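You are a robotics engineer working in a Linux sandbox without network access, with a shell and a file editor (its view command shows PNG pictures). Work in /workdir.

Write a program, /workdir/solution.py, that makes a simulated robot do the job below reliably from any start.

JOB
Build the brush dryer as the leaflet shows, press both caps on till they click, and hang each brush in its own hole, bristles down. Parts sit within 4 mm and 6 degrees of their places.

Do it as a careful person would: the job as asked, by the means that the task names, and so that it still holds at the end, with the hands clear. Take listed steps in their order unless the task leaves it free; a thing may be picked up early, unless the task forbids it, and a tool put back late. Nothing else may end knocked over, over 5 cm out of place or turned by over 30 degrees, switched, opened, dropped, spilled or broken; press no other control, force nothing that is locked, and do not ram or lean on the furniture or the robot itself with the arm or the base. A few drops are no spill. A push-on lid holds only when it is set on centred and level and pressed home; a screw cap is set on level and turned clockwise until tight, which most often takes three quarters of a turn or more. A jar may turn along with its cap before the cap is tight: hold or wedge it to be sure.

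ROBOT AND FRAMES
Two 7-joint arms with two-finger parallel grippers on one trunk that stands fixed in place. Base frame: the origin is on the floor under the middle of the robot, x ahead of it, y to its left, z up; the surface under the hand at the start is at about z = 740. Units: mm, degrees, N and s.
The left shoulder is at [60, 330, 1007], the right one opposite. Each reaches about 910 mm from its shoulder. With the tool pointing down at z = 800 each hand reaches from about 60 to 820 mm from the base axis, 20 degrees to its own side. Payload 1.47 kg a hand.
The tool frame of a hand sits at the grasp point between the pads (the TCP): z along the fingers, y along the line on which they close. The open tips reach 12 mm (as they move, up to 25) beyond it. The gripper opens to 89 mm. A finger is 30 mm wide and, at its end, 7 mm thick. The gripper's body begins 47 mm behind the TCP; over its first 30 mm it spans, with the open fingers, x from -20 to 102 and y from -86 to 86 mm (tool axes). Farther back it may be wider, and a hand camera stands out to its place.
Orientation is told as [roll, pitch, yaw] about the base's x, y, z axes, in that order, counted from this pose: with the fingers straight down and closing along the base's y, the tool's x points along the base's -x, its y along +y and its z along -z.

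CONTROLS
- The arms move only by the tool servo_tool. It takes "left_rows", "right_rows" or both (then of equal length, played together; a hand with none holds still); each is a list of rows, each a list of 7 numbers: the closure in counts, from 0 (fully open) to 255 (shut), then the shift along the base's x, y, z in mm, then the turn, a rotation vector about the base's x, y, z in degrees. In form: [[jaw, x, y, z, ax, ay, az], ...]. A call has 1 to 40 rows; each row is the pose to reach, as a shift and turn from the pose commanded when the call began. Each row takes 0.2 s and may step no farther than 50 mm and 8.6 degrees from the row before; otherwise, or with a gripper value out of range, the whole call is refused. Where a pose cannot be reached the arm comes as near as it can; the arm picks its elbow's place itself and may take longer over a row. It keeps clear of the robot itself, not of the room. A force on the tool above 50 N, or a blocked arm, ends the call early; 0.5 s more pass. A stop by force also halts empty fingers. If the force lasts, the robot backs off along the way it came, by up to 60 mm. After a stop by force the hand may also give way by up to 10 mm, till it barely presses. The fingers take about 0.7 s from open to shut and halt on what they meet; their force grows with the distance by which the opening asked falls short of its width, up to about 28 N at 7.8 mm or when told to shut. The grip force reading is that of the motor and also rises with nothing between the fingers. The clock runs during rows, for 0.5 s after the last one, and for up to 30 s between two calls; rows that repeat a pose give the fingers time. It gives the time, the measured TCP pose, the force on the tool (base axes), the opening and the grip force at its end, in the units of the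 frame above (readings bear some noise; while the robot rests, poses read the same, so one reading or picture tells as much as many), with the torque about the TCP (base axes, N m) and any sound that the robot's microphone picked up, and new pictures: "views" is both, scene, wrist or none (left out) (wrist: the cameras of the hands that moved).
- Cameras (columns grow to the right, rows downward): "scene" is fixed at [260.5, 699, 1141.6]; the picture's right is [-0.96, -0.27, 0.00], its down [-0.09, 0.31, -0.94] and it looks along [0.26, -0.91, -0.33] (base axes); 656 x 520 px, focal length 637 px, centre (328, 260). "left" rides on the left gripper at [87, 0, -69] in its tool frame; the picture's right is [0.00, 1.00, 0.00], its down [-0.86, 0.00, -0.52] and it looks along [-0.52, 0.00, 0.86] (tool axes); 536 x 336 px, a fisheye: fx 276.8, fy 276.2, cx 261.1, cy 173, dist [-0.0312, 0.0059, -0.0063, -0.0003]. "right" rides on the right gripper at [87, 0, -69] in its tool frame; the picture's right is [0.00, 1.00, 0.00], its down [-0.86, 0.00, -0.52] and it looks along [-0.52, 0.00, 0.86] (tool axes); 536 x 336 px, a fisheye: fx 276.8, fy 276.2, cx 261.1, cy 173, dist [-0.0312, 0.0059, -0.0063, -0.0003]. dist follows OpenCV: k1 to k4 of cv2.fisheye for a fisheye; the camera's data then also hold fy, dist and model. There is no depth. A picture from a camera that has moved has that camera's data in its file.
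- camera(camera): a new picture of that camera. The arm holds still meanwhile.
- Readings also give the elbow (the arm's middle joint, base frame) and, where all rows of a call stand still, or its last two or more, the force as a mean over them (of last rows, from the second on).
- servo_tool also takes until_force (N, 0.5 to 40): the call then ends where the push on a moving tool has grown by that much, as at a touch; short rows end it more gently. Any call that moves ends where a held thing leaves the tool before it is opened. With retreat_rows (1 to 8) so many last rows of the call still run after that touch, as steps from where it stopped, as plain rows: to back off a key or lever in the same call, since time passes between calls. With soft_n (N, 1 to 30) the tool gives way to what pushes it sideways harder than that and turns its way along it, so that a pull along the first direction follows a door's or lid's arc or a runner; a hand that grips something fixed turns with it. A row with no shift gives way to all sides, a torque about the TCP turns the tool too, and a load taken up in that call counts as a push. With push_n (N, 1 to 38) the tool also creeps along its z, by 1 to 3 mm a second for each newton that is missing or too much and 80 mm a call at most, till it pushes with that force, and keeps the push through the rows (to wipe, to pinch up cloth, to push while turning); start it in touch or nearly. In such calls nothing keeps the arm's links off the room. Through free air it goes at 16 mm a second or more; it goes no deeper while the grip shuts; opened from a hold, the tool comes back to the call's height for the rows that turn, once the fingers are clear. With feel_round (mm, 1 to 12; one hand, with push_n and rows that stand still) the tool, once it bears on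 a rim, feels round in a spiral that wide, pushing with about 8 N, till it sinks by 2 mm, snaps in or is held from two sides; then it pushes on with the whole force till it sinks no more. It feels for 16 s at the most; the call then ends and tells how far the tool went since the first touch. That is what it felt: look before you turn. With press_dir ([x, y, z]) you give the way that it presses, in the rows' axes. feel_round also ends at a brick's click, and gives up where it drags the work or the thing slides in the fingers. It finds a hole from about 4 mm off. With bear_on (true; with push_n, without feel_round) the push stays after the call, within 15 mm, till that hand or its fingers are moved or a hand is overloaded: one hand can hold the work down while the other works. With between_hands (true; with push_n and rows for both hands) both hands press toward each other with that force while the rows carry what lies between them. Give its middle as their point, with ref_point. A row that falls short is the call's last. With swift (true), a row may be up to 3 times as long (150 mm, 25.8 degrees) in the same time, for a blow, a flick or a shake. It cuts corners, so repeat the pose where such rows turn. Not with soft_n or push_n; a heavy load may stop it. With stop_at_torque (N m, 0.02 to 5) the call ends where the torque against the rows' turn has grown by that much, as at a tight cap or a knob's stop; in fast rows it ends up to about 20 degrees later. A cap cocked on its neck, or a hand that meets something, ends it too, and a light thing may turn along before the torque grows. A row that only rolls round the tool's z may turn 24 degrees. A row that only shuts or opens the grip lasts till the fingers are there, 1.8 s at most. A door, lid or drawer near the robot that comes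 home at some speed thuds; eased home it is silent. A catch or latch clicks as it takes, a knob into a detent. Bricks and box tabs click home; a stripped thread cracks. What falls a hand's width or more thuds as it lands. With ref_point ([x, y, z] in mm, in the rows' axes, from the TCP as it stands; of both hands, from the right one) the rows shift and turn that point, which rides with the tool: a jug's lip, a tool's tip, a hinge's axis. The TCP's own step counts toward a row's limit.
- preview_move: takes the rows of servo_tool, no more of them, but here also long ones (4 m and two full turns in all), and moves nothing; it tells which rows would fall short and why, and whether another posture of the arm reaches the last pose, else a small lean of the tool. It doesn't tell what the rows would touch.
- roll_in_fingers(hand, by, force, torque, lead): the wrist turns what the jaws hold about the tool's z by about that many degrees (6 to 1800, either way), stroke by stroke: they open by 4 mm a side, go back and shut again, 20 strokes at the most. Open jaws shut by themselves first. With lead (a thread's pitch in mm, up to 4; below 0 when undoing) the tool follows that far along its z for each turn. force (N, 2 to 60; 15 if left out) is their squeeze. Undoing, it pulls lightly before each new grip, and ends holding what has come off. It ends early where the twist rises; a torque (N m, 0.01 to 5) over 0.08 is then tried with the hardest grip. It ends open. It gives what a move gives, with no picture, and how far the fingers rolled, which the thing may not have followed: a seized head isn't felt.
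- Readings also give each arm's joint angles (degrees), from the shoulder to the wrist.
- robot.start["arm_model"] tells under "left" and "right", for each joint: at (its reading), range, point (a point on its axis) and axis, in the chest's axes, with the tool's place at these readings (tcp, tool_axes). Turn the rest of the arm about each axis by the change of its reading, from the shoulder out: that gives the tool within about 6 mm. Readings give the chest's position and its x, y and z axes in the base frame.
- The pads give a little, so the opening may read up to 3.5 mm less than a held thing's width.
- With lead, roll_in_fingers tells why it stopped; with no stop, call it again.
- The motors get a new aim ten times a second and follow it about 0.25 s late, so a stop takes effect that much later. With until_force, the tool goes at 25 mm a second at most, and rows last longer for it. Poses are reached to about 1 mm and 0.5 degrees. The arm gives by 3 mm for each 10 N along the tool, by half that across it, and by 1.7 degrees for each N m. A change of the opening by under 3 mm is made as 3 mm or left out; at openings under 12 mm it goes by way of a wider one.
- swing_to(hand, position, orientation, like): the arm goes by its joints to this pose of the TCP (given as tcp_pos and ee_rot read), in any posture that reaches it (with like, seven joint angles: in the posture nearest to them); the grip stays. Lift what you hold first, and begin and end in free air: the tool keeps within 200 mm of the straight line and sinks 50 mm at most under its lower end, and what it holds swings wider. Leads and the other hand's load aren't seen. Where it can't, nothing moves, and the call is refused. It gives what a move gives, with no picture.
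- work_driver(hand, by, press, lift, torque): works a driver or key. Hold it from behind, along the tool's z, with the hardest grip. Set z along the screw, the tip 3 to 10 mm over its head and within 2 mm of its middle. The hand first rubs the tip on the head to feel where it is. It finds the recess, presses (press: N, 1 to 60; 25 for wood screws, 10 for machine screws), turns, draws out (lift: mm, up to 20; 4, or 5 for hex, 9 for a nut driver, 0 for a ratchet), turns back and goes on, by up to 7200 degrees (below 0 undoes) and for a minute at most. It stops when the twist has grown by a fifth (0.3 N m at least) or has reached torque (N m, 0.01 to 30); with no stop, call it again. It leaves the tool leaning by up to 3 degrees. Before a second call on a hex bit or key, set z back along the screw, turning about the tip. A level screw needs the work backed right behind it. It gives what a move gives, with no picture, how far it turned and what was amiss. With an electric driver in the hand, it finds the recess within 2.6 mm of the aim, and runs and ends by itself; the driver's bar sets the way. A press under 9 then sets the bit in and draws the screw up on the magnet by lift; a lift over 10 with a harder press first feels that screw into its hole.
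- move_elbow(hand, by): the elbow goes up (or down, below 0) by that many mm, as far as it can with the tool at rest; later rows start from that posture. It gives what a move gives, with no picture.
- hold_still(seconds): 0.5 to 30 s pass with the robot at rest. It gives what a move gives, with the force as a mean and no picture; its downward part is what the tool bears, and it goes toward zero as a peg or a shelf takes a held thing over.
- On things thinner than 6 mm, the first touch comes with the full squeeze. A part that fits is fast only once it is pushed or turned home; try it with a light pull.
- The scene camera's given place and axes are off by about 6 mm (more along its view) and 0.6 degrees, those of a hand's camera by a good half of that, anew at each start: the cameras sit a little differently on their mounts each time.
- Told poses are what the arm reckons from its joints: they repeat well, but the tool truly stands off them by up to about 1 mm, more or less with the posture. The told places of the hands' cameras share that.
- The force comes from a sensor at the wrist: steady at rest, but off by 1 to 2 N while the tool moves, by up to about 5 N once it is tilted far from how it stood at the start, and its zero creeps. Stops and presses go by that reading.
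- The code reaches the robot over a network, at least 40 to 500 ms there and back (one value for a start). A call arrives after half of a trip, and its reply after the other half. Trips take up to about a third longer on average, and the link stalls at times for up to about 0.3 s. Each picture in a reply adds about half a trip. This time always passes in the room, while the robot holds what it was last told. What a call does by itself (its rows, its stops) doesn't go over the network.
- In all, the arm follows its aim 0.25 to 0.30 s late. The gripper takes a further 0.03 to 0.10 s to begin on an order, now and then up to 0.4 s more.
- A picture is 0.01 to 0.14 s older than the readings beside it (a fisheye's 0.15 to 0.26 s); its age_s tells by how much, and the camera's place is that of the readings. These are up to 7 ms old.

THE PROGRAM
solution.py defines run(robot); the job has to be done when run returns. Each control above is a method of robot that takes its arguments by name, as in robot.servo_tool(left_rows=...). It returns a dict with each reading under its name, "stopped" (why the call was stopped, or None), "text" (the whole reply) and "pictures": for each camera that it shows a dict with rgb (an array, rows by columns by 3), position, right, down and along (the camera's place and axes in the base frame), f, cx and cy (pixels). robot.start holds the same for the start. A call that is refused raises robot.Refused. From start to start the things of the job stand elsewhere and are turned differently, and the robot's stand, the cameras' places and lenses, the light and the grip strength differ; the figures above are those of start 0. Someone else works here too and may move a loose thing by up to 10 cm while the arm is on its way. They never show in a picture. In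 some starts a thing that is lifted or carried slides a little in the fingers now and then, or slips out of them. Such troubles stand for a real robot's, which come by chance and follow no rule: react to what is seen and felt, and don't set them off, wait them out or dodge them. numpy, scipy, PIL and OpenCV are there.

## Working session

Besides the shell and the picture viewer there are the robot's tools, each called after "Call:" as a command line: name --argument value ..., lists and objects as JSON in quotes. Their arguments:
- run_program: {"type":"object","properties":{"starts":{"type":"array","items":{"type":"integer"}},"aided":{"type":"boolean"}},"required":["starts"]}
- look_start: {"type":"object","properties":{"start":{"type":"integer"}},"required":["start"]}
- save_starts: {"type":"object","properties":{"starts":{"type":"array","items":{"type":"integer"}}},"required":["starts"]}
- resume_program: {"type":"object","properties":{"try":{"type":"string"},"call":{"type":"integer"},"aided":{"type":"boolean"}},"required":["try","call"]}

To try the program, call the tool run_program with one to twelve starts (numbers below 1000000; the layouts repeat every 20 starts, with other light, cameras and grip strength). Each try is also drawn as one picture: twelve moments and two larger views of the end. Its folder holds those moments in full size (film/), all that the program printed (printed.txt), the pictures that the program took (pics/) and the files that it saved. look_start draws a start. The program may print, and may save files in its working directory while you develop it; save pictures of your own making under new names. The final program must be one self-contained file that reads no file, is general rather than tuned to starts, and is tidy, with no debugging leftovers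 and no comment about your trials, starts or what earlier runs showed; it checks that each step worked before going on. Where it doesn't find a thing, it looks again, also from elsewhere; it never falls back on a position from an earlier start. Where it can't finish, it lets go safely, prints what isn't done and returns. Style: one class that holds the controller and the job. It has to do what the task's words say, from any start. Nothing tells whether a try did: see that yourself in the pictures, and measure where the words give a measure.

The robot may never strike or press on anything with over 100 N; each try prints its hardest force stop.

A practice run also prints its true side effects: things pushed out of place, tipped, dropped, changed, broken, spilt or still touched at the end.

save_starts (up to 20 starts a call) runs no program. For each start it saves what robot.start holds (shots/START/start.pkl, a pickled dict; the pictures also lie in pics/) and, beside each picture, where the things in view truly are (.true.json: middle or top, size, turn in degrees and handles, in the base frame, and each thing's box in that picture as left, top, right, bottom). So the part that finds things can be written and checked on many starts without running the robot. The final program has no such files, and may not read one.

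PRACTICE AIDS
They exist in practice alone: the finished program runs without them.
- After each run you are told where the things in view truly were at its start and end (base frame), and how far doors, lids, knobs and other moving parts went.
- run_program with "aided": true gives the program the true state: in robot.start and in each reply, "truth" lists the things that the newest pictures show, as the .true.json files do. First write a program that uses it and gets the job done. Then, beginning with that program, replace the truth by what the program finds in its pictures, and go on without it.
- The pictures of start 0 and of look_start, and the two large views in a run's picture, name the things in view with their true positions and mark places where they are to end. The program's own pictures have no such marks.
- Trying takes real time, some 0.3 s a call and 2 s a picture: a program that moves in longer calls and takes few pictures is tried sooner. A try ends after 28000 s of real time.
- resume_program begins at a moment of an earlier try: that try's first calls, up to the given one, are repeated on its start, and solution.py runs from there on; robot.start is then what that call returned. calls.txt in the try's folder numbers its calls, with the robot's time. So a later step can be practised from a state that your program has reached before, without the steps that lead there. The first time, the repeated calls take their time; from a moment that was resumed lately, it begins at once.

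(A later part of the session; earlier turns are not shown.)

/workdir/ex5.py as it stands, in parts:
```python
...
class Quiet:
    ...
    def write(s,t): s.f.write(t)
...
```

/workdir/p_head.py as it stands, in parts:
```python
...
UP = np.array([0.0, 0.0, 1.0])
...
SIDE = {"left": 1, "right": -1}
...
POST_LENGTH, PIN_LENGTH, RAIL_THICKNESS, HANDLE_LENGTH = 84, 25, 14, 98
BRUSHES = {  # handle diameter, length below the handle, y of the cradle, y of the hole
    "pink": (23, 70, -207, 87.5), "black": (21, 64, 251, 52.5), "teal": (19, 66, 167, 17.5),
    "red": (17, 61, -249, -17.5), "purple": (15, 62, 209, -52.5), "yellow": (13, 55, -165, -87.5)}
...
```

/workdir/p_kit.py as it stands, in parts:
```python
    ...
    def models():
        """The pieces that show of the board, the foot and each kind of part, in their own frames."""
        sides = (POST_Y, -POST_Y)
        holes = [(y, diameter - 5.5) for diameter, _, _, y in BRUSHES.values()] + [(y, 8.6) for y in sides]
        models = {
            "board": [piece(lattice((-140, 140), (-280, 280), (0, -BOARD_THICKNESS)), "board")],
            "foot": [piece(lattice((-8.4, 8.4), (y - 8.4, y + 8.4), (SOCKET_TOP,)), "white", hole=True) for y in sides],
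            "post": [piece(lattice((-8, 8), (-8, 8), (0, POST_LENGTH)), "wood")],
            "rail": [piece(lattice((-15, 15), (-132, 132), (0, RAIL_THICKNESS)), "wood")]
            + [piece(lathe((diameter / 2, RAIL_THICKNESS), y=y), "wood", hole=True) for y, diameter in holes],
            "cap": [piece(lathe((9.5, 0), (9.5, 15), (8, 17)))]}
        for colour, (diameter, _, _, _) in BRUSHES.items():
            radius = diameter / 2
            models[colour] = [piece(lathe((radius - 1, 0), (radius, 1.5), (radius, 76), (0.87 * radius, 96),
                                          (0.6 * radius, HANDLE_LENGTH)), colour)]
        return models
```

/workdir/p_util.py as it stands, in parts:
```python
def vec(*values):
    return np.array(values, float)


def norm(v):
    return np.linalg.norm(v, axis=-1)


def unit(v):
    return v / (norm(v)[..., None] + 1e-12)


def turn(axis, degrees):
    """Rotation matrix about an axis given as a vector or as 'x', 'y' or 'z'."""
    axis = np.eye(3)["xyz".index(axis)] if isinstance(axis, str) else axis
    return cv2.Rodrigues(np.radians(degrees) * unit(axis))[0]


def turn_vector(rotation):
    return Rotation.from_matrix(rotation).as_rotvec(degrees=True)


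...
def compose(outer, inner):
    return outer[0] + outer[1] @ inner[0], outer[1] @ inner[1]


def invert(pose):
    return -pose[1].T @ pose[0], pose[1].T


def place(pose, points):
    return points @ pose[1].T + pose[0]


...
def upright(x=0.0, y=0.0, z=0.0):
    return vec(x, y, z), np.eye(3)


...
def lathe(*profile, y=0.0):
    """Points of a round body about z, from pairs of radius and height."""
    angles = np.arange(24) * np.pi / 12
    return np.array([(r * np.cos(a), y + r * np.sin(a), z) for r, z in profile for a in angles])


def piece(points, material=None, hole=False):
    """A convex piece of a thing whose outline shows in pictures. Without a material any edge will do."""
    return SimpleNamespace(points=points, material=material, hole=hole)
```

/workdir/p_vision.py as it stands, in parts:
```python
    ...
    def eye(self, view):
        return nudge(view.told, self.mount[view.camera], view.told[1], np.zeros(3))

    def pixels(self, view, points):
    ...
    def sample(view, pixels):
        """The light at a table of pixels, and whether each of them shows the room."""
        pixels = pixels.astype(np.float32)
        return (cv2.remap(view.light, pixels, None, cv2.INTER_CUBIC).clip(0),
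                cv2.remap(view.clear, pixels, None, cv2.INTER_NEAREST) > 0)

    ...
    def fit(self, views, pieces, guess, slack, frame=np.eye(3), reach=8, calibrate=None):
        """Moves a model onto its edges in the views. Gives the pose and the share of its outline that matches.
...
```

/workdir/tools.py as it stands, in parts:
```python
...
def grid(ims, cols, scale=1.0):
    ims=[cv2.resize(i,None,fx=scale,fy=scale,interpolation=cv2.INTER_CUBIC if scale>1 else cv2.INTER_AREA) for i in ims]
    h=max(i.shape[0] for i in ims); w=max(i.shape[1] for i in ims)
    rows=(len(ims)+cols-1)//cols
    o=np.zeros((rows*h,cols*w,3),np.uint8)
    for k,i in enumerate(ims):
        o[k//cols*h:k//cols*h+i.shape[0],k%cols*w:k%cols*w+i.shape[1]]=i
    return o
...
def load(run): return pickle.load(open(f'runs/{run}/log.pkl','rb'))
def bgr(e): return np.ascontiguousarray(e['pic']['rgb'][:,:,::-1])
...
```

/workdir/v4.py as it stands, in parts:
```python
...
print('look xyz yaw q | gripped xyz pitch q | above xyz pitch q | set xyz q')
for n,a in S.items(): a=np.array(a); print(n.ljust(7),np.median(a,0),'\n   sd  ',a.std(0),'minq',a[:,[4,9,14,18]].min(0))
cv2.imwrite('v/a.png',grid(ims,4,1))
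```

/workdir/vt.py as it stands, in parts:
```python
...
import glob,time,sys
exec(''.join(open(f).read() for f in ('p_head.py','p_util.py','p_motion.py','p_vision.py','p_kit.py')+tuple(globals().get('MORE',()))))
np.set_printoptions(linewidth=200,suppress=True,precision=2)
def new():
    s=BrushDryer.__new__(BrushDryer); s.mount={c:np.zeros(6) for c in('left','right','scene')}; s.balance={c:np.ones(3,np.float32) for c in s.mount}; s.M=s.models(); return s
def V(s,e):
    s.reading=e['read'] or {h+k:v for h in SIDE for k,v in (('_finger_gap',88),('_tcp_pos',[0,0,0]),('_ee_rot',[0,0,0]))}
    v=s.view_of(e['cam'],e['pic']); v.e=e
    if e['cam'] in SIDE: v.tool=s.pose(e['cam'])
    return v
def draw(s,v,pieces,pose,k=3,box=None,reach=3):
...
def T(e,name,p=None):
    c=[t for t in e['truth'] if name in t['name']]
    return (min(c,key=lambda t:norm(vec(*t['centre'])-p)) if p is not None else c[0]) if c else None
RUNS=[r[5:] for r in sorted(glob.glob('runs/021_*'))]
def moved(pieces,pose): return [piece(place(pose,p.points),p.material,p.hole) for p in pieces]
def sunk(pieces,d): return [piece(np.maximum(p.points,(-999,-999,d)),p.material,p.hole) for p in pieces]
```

View /workdir/v/a.png

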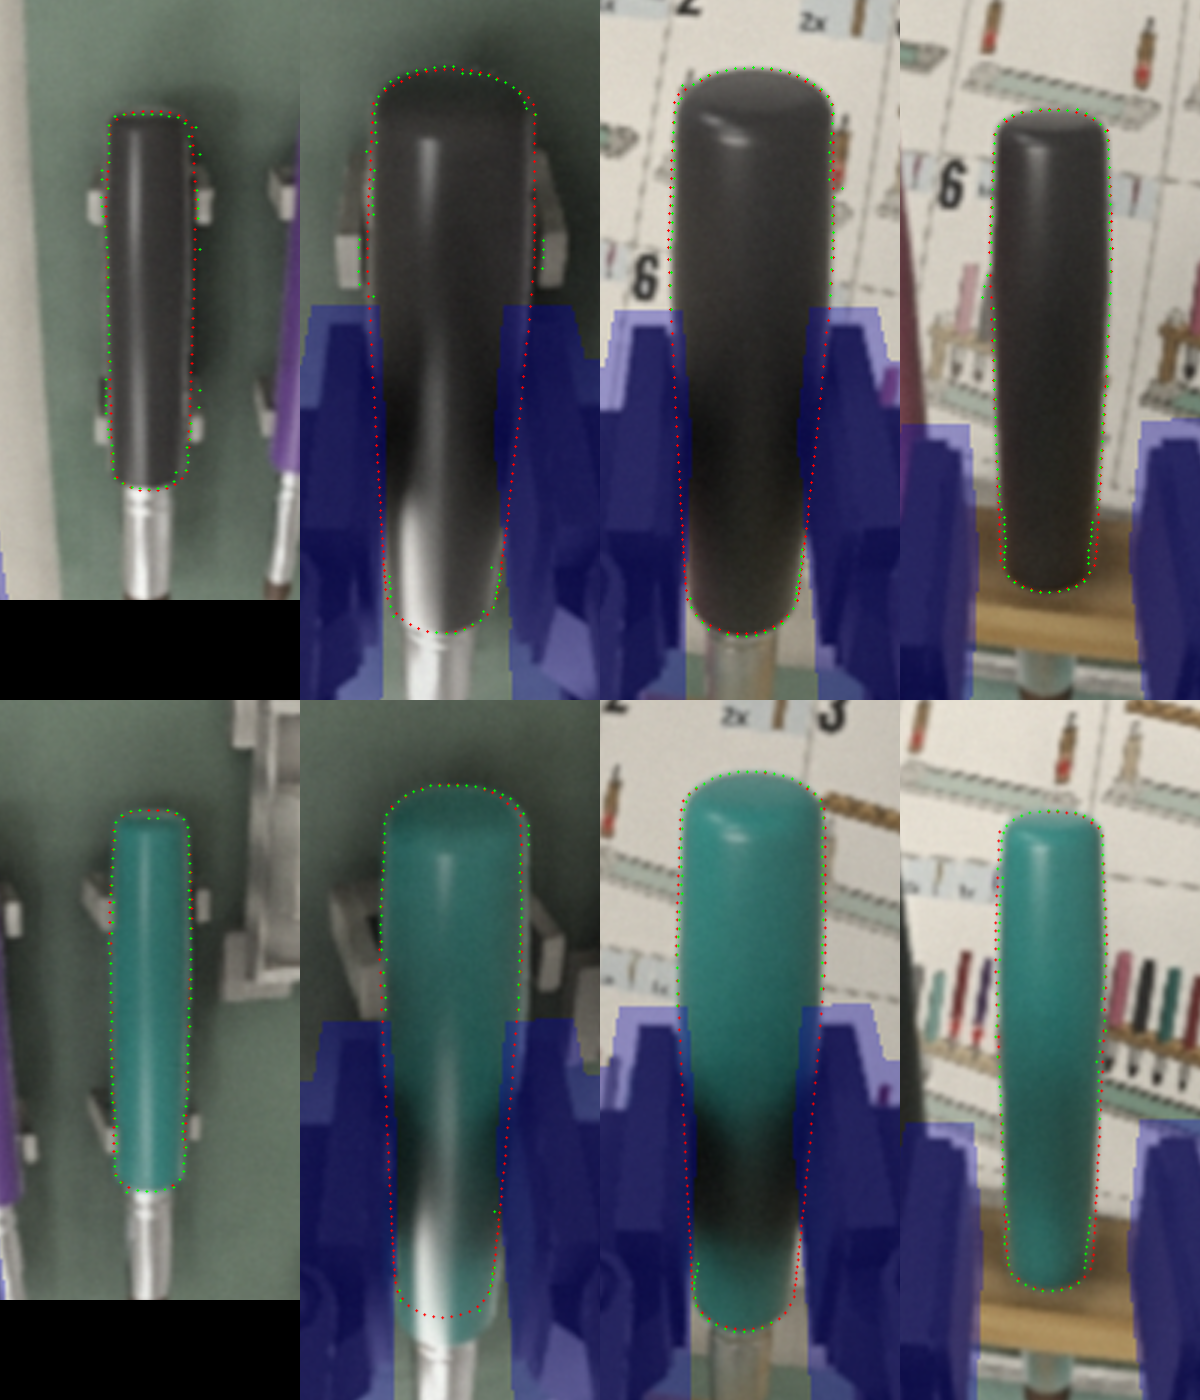

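```bash
cd /workdir && cat > v5.py <<'E'
from vt import *
C=pickle.load(open('v/cal2.pkl','rb')); LY=turn('y',90)
Z=np.array([2,6,12,20,30,40,50,60,70,78,85,90,94])
print(' '*14,Z)
for tag in ('look','set','above'):
  for n,(d,ln,cy,hy) in BRUSHES.items():
    acc=[]
    for r in RUNS:
        L=load(r); s=new(); b=vec(*T(L[0],'rail')['centre'])+(38,0,-17)
        for h in SIDE: s.mount[h]=C[r,h][1]
        g=lambda tag:[V(s,e) for e in L if e['tag']==n+' '+tag]
        if not g('set'): continue
        v=g(tag)[0]; G=(b+(-32,cy,9.5+d/2),LY)
        if tag=='look': p,q=s.fit([v],s.M[n],G,(3,3,.1,.1,.1,2))
        if tag=='set': p,q=s.fit([v],s.M[n],(b+(55,hy,104),np.eye(3)),(.3,3,3,2,.1,.1))
        if tag=='above': p,q=s.fit([v],s.M[n],compose(v.tool,compose(invert(g('gripped')[0].tool),G)),(2,1,.2,.5,.05,.5),v.tool[1])
        e=place(invert(p),s.eye(v)[0]); ac=unit(np.cross(UP,e)); D=norm(e[:2]); row=[]
        for z in Z:
            t=np.arange(-d/2-3,d/2+3,.1); P=(z+np.linspace(-1,1,5))[:,None,None]*UP+t[None,:,None]*ac
            li,cl=s.sample(v,s.pixels(v,place(p,P))); li=li.mean(0); gr=np.r_[0,0,norm(li[4:]-li[:-4]),0,0]
            w=[t[m][gr[m].argmax()] for m in (t<-d/2+2.5,t>d/2-2.5)]; hw=(w[1]-w[0])/2
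            row.append(hw*D/np.hypot(D,hw)/(d/2) if cl[:,15:-15].all() else np.nan)
        acc.append(row)
    print(tag.ljust(6),n.ljust(7),np.nanmedian(acc,0))
E
python3 v5.py 2>/dev/null
```

```text
               [ 2  6 12 20 30 40 50 60 70 78 85 90 94]
look   pink    [1.   1.   1.18 1.   1.   1.   0.99 0.99 0.99 1.17 0.92 0.89 0.88]
look   black   [0.89 0.89 1.06 0.95 0.95 0.97 0.96 0.97 0.96 1.08 1.06 0.88 0.86]
look   teal    [1.02 1.11 1.06 1.01 1.01 1.01 1.01 1.01 1.11 1.04 0.92 0.89 0.86]
look   red     [1.01 1.01 1.23 0.99 1.01 1.01 1.   0.99 1.   1.23 0.91 0.88 0.86]
look   purple  [1.02 1.04 1.17 0.99 1.01 1.01 1.01 1.01 1.01 1.26 0.9  0.87 0.83]
look   yellow  [1.   0.98 1.22 0.98 0.99 0.98 0.99 0.99 0.98 1.26 0.88 0.83 0.78]
set    pink    [1.   1.   1.   0.96 0.96 0.98 1.06 1.08 1.04 0.93 0.92 0.92 0.86]
set    black   [0.87 0.88 0.91 0.97 0.96 0.97 0.98 1.05 0.97 0.93 0.9  0.87 0.85]
set    teal    [0.95 0.99 0.94 0.97 0.97 0.97 0.97 1.06 1.06 0.92 0.88 0.86 0.83]
set    red     [0.98 0.93 0.86 0.96 0.97 0.96 0.97 1.13 1.06 0.92 0.87 0.84 0.82]
set    purple  [0.92 0.88 0.88 0.96 0.96 0.95 0.96 1.11 1.1  0.92 0.86 0.82 0.8 ]
set    yellow  [1.   0.99 0.99 0.95 0.96 0.97 1.17 1.07 0.98 0.91 1.06 0.8  0.77]
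above  pink    [ nan  nan  nan  nan  nan  nan  nan  nan 0.97 0.94 0.9  0.88 0.87]
above  black   [ nan  nan  nan  nan  nan  nan  nan  nan 0.97 0.93 0.89 0.87 0.85]
above  teal    [ nan  nan  nan  nan  nan  nan  nan  nan 0.96 0.93 0.89 0.86 0.84]
above  red     [ nan  nan  nan  nan  nan  nan  nan  nan 0.97 0.92 0.87 0.93 0.91]
above  purple  [ nan  nan  nan  nan  nan  nan  nan  nan 0.96 0.91 0.85 0.83 0.8 ]
above  yellow  [ nan  nan  nan  nan  nan  nan  nan  nan 0.97 0.91 0.87 0.84 0.81]
```

```bash
cd /workdir && python3 - <<'E'
s=open('p_kit.py').read()
s=s.replace('''lathe((radius - 1, 0), (radius, 1.5), (radius, 76), (0.87 * radius, 96),
                                          (0.6 * radius, HANDLE_LENGTH))''','''lathe((radius, 0), (radius, 66), (radius - 1.5, 95), (radius - 2.3, 97.2),
                                          (radius - 4, HANDLE_LENGTH))''')
open('p_kit.py','w').write(s)
s=open('v4.py').read()
s=s.replace("a.std(0)","1.48*np.median(np.abs(a-np.median(a,0)),0)").replace("cv2.imwrite","for n,a in S.items(): a=np.array(a); print(n.ljust(7),a[:,12].round(1),a[:,10].round(1))\ncv2.imwrite")
open('v4.py','w').write(s)
E
python3 v4.py 23 teal black; grep SLID runs/021_*/printed.txt
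```

```text
look xyz yaw q | gripped xyz pitch q | above xyz pitch q | set xyz q
pink    [ 0.21 -0.1  -0.25  0.24  1.    0.41  0.57 -0.02  0.49  0.92 -0.3   0.54  0.33 -0.19  0.92  1.32 -0.17 -0.19  0.95] 
   sd   [0.74 0.81 0.22 0.1  0.01 0.57 0.64 0.22 0.19 0.01 0.63 0.38 0.42 0.16 0.04 0.54 0.68 0.68 0.02] minq [0.96 0.87 0.89 0.9 ]
black   [-0.43 -1.31 -0.46  0.11  0.53 -0.71  0.73  0.71 -0.02  0.41 -0.57  0.43  0.36 -0.06  0.9   1.49  0.12 -0.23  0.87] 
   sd   [0.6  0.82 0.29 0.18 0.05 0.74 0.51 0.31 0.06 0.07 1.25 0.49 0.48 0.14 0.01 1.12 0.61 0.74 0.02] minq [0.43 0.26 0.71 0.84]
teal    [ 0.32 -0.39 -0.16 -0.09  0.99 -1.04  0.01  2.79 -0.12  0.72 -0.41  0.79  0.49 -0.27  0.82  1.54  0.28 -0.65  0.77] 
   sd   [0.45 0.42 0.26 0.22 0.02 0.66 0.74 1.53 0.41 0.1  0.31 0.63 0.36 0.21 0.06 0.7  0.47 0.62 0.08] minq [0.96 0.52 0.62 0.66]
red     [ 0.43  0.06 -0.37  0.2   0.96  0.1   0.04 -0.11  0.37  0.68 -0.31  0.43  0.43 -0.35  0.94  1.63 -0.56 -0.5   0.96] 
   sd   [0.95 0.87 0.18 0.1  0.02 0.49 0.55 0.71 0.15 0.12 0.69 0.75 0.33 0.09 0.05 0.62 0.29 0.48 0.04] minq [0.93 0.56 0.79 0.87]
purple  [ 0.05 -0.07 -0.33 -0.09  0.95  0.2  -0.02 -0.3   0.68  0.85 -0.66  0.3   0.4  -0.33  0.96  1.79  0.25 -0.55  0.93] 
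   sd   [0.7  0.73 0.15 0.2  0.02 0.37 0.46 0.4  0.14 0.02 0.27 0.74 0.29 0.16 0.02 0.33 0.45 0.44 0.04] minq [0.91 0.78 0.92 0.86]
yellow  [ 0.54 -0.22 -0.27  0.23  0.91  0.46  0.12 -0.43  0.07  0.73 -0.13  0.4  -0.1  -0.21  0.92  1.02 -0.17 -0.08  0.98] 
   sd   [0.59 0.68 0.13 0.08 0.02 0.71 0.43 0.53 0.09 0.06 0.95 0.84 0.4  0.09 0.03 0.29 0.43 0.66 0.03] minq [0.85 0.57 0.87 0.95]
pink    [ 0.6  0.5  0.   0.6  0.4  0.6  0.  -0.  -0.3 -0.3  0.2  0.7] [ 0.1  0.6  0.5 -0.3 -0.3 -0.8 -0.8  0.2 -0.7 -0.5  0.3 -0.4]
black   [ 0.4  0.4  0.1  0.9  0.4 -0.5  1.7 -0.  -0.4  0.6  0.2  5.4] [ 0.9 -0.7  0.3 -4.1 -0.5 -0.2 -1.6  0.7 -0.8 -2.   0.3 -0.6]
teal    [ 0.7  0.7  0.1  0.9  0.6 -0.1  0.8  0.3 -0.3 -0.2  0.4  0.6] [ 0.4 -0.5 -0.4 -2.2 -0.4 -0.2 -0.3 -0.3 -1.4 -1.  -0.  -0.6]
red     [ 0.6  0.8  0.5  0.8  0.4  0.5  0.2  0.3 -0.3 -0.4  0.1  0.5] [ 0.2  0.3  0.4 -0.4 -0.2 -0.5 -0.6 -0.2 -0.8 -0.9  0.1 -1.3]
purple  [ 0.4  0.2  0.5  0.9  0.6  0.2  0.5  0.2 -0.4  0.1  0.6  0.6] [ 0.8 -0.8 -0.3 -2.6 -0.7 -0.5 -0.9 -0.5 -0.7 -1.7 -0.5 -0.8]
yellow  [ 0.1  0.2  0.2  0.1  0.1 -0.4 -0.4 -0.8 -0.6 -0.1 -0.2] [ 0.5  0.7  0.7 -0.2 -0.1 -0.4  0.6 -0.4 -1.   0.5 -0.4]
runs/021_start20/printed.txt:SLID purple standoff [-0.  0. -2.] tilt 0
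runs/021_start21/printed.txt:SLID yellow [-1.  0. -2.] tilt 0
runs/021_start24/printed.txt:SLID black [-2.  0.  0.] tilt 0
runs/021_start26/printed.txt:SLID purple [-1. -2. -0.] tilt 0
runs/021_start33/printed.txt:SLID post [ 0. -0.  2.] tilt 0
runs/021_start33/printed.txt:SLID rail [-1. -0.  2.] tilt 0
runs/021_start38/printed.txt:SLID pink standoff [ 3. -1.  1.] tilt 0
runs/021_start38/printed.txt:SLID pink [ 3. -2.  1.] tilt 0
runs/021_start38/printed.txt:SLID black standoff [ 1. -1.  5.] tilt 0
runs/021_start38/printed.txt:SLID black [-0. -0.  6.] tilt 0
runs/021_start38/printed.txt:SLID red standoff [ 2. -1.  1.] tilt 0
runs/021_start38/printed.txt:SLID red [ 3. -1.  1.] tilt 0
runs/021_start38/printed.txt:SLID yellow standoff [ 2. -1.  1.] tilt 0
runs/021_start38/printed.txt:SLID yellow [ 3. -1.  1.] tilt 0
```

```bash
cd /workdir && python3 - <<'E'
s=open('p_kit.py').read()
s=s.replace('''(radius - 4, HANDLE_LENGTH)), colour)]''','''(radius - 4, HANDLE_LENGTH)), colour),
                              piece(lathe((radius - 3.5, -45), (radius - 3.5, -10)))]''')
open('p_kit.py','w').write(s)
E
python3 v4.py 23 teal black | head -13
cat > v6.py <<'E'
from vt import *
C=pickle.load(open('v/cal2.pkl','rb')); ims=[]; S={}
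def rec(k,p,G,q,fr=np.eye(3)): S.setdefault(k,[]).append([*((p[0]-G[0])@fr),*(turn_vector(p[1]@G[1].T)@fr),q])
for r in RUNS:
    L=load(r); s=new(); b=vec(*T(L[0],'rail')['centre'])+(38,0,-17); I=np.eye(3); show=r[-2:] in sys.argv[1:]
    for h in SIDE: s.mount[h]=C[r,h][1]
    g=lambda tag,h=None:[V(s,e) for e in L if e['tag']==tag and h in(None,e['cam'])]
    G=(b+(-38,0,10),I); p,q=s.fit(g('rail high')+g('rail look'),s.M['rail'],G,(4,4,.5,.2,.2,3)); rec('rail look',p,G,q)
    H=compose(invert(g('rail gripped')[0].tool),G); v=g('rail above')[0]; G=compose(v.tool,H); p,q=s.fit([v],s.M['rail'],G,(3,1,4,.3,1,.5),v.tool[1]); rec('rail hand',p,G,q,v.tool[1])
    G=(b+(55,0,6),I); P=sum([moved(sunk(s.M['post'],20),upright(0,y)) for y in(118,-118)],[]); p,q=s.fit(g('pins look'),P,G,(3,3,.5,.2,.2,2)); rec('posts',p,G,q)
    G=(b+(55,0,90),I)
    for tag in ('rail set','pin look','pink standoff','red standoff','yellow standoff','yellow above','black set','yellow set'):
        for v in g(tag):
            p,q=s.fit([v],s.M['rail'],G,(3,3,1,.3,.3,1.5)); rec(tag,p,G,q)
            if show and tag=='yellow standoff': ims.append(draw(s,v,s.M['rail'],p,2))
    for h,sg in SIDE.items():
        if not g('cap set',h): continue
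        v=g('cap look',h)[-1]; c=vec(*T(v.e,'cap',v.tool[0])['centre']); c[2]=740 if c[2]<752 else 748; G=(c,I)
        for k,W in (('cap look',[v]),('cap both',[v]+g('cap high',h))):
            p,q=s.fit(W,s.M['cap'],(c+(1.5,-1.5,0),I),(4,4,.3,.1,.1,.1),reach=6); rec(k,p,G,q)
        if show: ims.append(draw(s,v,s.M['cap'],p,5,(260,260)))
        v=g('cap gripped',h)[0]; H=compose(invert(v.tool),G)
        for tag,sl in (('cap gripped',(3,.5,.3,.1,.1,.1)),('cap above',(3,.5,.3,.1,.1,.1))):
            v=g(tag,h)[0]; G=compose(v.tool,H); p,q=s.fit([v],s.M['cap'],G,sl,v.tool[1]); rec(tag,p,G,q,v.tool[1])
            if show: ims.append(draw(s,v,s.M['cap'],p,5,(260,360)))
        v=g('cap set',h)[0]; G=(b+(55,118*sg,104.5),I); p,q=s.fit([v],s.M['cap'],G,(1,1,4,.1,.1,.1)); rec('cap set',p,G,q)
        if show: ims.append(draw(s,v,s.M['cap'],p,5,(260,260)))
for n,a in S.items(): a=np.array(a); print(n.ljust(16),np.median(a,0),'sd',a.std(0),'minq',a[:,6].min().round(2))
cv2.imwrite('v/a.png',grid([i for i in ims if i.shape[1]<300],4,1)); cv2.imwrite('v/b.png',grid([i for i in ims if i.shape[1]>300],1,1))
E
python3 v6.py 23
```

```text
look xyz yaw q | gripped xyz pitch q | above xyz pitch q | set xyz q
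pink    [ 0.22 -0.   -0.1   0.19  0.89  0.38  0.65  0.    0.44  0.84 -0.29  0.6   0.03 -0.22  0.81  1.05 -0.25 -0.23  0.84] 
   sd   [0.71 0.8  0.12 0.11 0.03 0.59 0.61 0.19 0.27 0.02 0.65 0.35 0.47 0.15 0.02 0.42 0.69 0.74 0.02] minq [0.87 0.83 0.78 0.79]
black   [-0.81 -0.77 -0.3  -0.38  0.54 -0.75  0.61  0.58 -0.14  0.46 -0.58  0.42  0.31 -0.12  0.84  1.37  0.12 -0.3   0.78] 
   sd   [0.74 0.4  0.18 0.15 0.04 0.65 0.39 0.28 0.23 0.06 1.2  0.46 0.56 0.22 0.02 1.04 0.54 0.59 0.03] minq [0.49 0.32 0.74 0.75]
teal    [ 0.28 -0.45  0.01 -0.04  0.88 -1.11  0.59  1.89 -0.52  0.68 -0.42  0.83  0.48 -0.26  0.78  1.41  0.25 -0.68  0.72] 
   sd   [0.47 0.36 0.14 0.16 0.03 0.43 0.61 1.52 0.51 0.09 0.33 0.5  0.42 0.28 0.03 0.77 0.57 0.7  0.06] minq [0.85 0.6  0.62 0.64]
red     [ 0.47 -0.08 -0.17  0.39  0.9   0.06  0.3  -0.29  0.29  0.73 -0.35  0.71  0.34 -0.41  0.86  1.51 -0.55 -0.56  0.85] 
   sd   [1.13 0.93 0.12 0.13 0.03 0.46 0.76 0.72 0.15 0.13 0.7  0.81 0.36 0.11 0.06 0.66 0.36 0.47 0.04] minq [0.86 0.54 0.77 0.74]
purple  [ 0.2  -0.26 -0.16  0.08  0.89  0.18  0.21 -0.49  0.6   0.82 -0.62  0.27  0.29 -0.39  0.88  1.66  0.19 -0.63  0.83] 
   sd   [0.86 0.61 0.08 0.15 0.07 0.33 0.44 0.65 0.19 0.05 0.29 0.72 0.26 0.1  0.04 0.31 0.41 0.45 0.04] minq [0.84 0.78 0.8  0.78]
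yellow  [ 0.51 -0.25 -0.12  0.29  0.93  0.51  0.07 -0.7  -0.01  0.71 -0.16  0.7  -0.17 -0.29  0.88  0.87 -0.18 -0.18  0.88] 
   sd   [0.49 0.95 0.07 0.08 0.02 0.53 0.68 0.57 0.18 0.15 1.   0.66 0.36 0.11 0.01 0.52 0.46 0.73 0.02] minq [0.88 0.53 0.83 0.86]
rail look        [ 0.57  0.26  0.07  0.01 -0.    0.03  0.98] sd [0.83 0.57 0.08 0.02 0.   0.15 0.09] minq 0.66
rail hand        [-0.09  0.19 -0.25 -0.    0.14 -0.08  0.78] sd [0.68 0.79 0.55 0.   0.19 0.23 0.03] minq 0.75
posts            [ 0.43  0.21 -0.09  0.01  0.01  0.07  0.81] sd [0.75 0.66 0.02 0.01 0.01 0.25 0.05] minq 0.7
rail set         [ 0.07  0.54 -0.31  0.04 -0.    0.08  0.97] sd [0.85 0.75 0.49 0.06 0.   0.19 0.01] minq 0.96
pin look         [ 0.4   0.05  0.22 -0.    0.02 -0.01  0.87] sd [0.56 0.86 0.34 0.04 0.   0.29 0.02] minq 0.84
pink standoff    [ 0.07 -0.69  0.14 -0.04 -0.01  0.1   0.48] sd [1.26 0.81 0.19 0.02 0.   0.25 0.03] minq 0.46
red standoff     [-0.83 -0.3  -0.01  0.01 -0.   -0.18  0.28] sd [0.9  1.15 0.17 0.03 0.   0.24 0.07] minq 0.21
yellow standoff  [-0.68 -1.47 -0.03  0.01 -0.    0.07  0.32] sd [1.22 1.42 0.21 0.03 0.   0.11 0.03] minq 0.27
yellow above     [-0.23 -0.57 -0.02 -0.01 -0.    0.15  0.26] sd [0.72 1.06 0.14 0.03 0.   0.16 0.07] minq 0.14
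black set        [ 0.05  0.32  0.12  0.03 -0.02 -0.01  0.61] sd [1.06 0.63 0.45 0.03 0.01 0.12 0.05] minq 0.52
yellow set       [ 0.29 -2.47  0.07  0.04 -0.02  0.15  0.42] sd [1.15 1.33 0.45 0.05 0.01 0.14 0.03] minq 0.34
cap look         [-0.03 -0.24  0.01 -0.    0.    0.    0.89] sd [0.6  0.68 0.01 0.   0.   0.   0.06] minq 0.75
cap both         [-0.05 -0.16 -0.01 -0.    0.    0.    0.86] sd [0.6  0.65 0.02 0.   0.   0.   0.1 ] minq 0.63
cap gripped      [ 0.19  0.12  0.04  0.   -0.   -0.    0.67] sd [1.   0.29 0.03 0.   0.   0.   0.11] minq 0.43
cap above        [-0.3   0.28  0.01 -0.   -0.   -0.    0.85] sd [0.86 0.33 0.02 0.   0.   0.   0.13] minq 0.33
cap set          [-0.1   0.04 -0.35  0.    0.    0.    1.  ] sd [0.25 0.73 0.76 0.   0.   0.   0.04] minq 0.82
```

View /workdir/v/a.png

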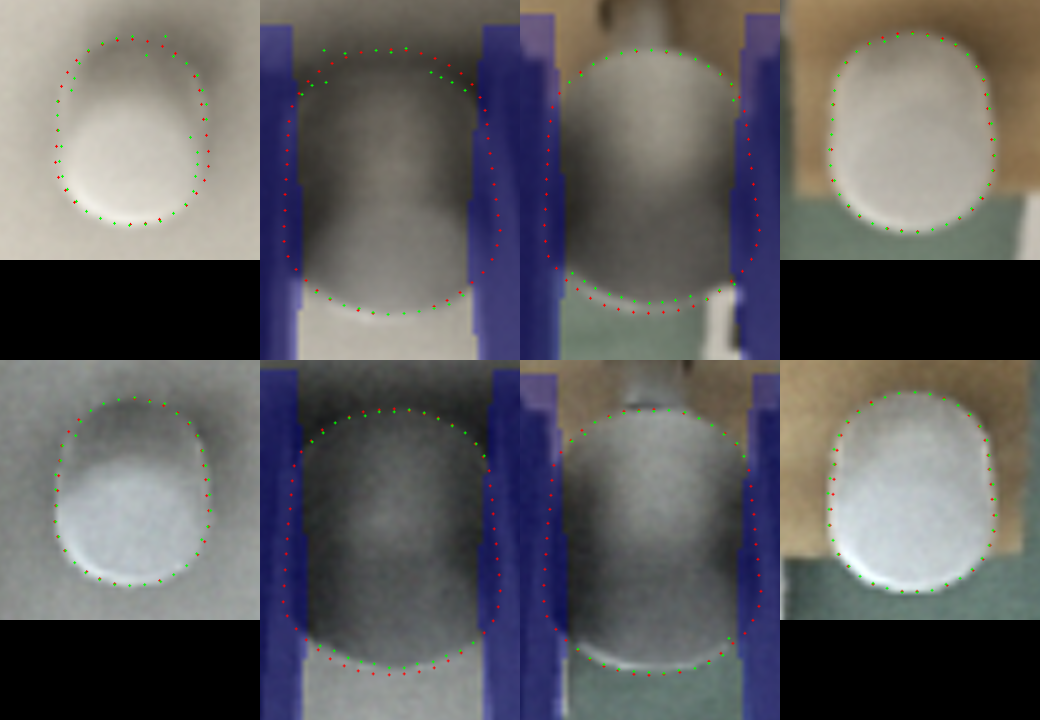

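```bash
cd /workdir
cat > v7.py <<'E'
from vt import *
C=pickle.load(open('v/cal2.pkl','rb')); ims=[]
for r in ('021_start29','021_start38'):
    L=load(r); s=new()
    for h in SIDE: s.mount[h]=C[r,h][1]
    h=[e for e in L if e['tag']=='lying look'][0]['cam']
    for e in L:
        if e['cam']==h and e['tag'] in('cap high','cap look','lying look','lying gripped'):
            v=V(s,e); t=T(e,'cap',v.tool[0]); u=s.pixels(v,vec(*t['centre'])); print(e['tag'],t)
            ims.append(cv2.resize(cv2.getRectSubPix(bgr(e),(80,80),tuple(u.tolist())),None,fx=3.5,fy=3.5,interpolation=cv2.INTER_CUBIC))
print([T(e,'yellow') for e in load('021_start24') if e['tag']=='dropped'])
cv2.imwrite('v/a.png',grid([grid(ims,5,1),grid([bgr(e) for e in load('021_start24') if e['tag']=='dropped' and e['cam']!='scene'],2,1.3)],1))
E
python3 v7.py
```

```text
cap high {'name': 'post cap', 'centre': [410.0, 265.0, 749.0], 'size': [19.0, 19.0, 17.0], 'yaw': -89.0, 'tilt': 90, 'foot_top_z': [736.0, 762.0]}
cap look {'name': 'post cap', 'centre': [410.0, 265.0, 749.0], 'size': [19.0, 19.0, 17.0], 'yaw': -89.0, 'tilt': 90, 'foot_top_z': [736.0, 762.0]}
lying look {'name': 'post cap', 'centre': [410.0, 265.0, 749.0], 'size': [19.0, 19.0, 17.0], 'yaw': -89.0, 'tilt': 90, 'foot_top_z': [736.0, 762.0]}
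lying look {'name': 'post cap', 'centre': [410.0, 265.0, 749.0], 'size': [19.0, 19.0, 17.0], 'yaw': -89.0, 'tilt': 90, 'foot_top_z': [736.0, 762.0]}
cap high {'name': 'post cap', 'centre': [313.0, -207.0, 749.0], 'size': [19.0, 19.0, 17.0], 'yaw': -90.0, 'tilt': 90, 'foot_top_z': [736.0, 762.0]}
cap look {'name': 'post cap', 'centre': [313.0, -207.0, 749.0], 'size': [19.0, 19.0, 17.0], 'yaw': -90.0, 'tilt': 90, 'foot_top_z': [736.0, 762.0]}
lying look {'name': 'post cap', 'centre': [313.0, -207.0, 749.0], 'size': [19.0, 19.0, 17.0], 'yaw': -90.0, 'tilt': 90, 'foot_top_z': [736.0, 762.0]}
lying look {'name': 'post cap', 'centre': [313.0, -207.0, 749.0], 'size': [19.0, 19.0, 17.0], 'yaw': -90.0, 'tilt': 90, 'foot_top_z': [736.0, 762.0]}
lying gripped {'name': 'post cap', 'centre': [313.0, -205.0, 749.0], 'size': [19.0, 19.0, 17.0], 'yaw': -90.0, 'tilt': 90, 'foot_top_z': [736.0, 763.0]}
[{'name': 'yellow liner brush', 'centre': [392.0, -183.0, 754.0], 'size': [13.0, 13.0, 153.0], 'yaw': 120.0, 'tilt': 90, 'foot_top_z': [748.0, 761.0]}, {'name': 'yellow liner brush', 'centre': [392.0, -183.0, 754.0], 'size': [13.0, 13.0, 153.0], 'yaw': 120.0, 'tilt': 90, 'foot_top_z': [748.0, 761.0]}, {'name': 'yellow liner brush', 'centre': [392.0, -183.0, 754.0], 'size': [13.0, 13.0, 153.0], 'yaw': 120.0, 'tilt': 90, 'foot_top_z': [748.0, 761.0]}]
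```

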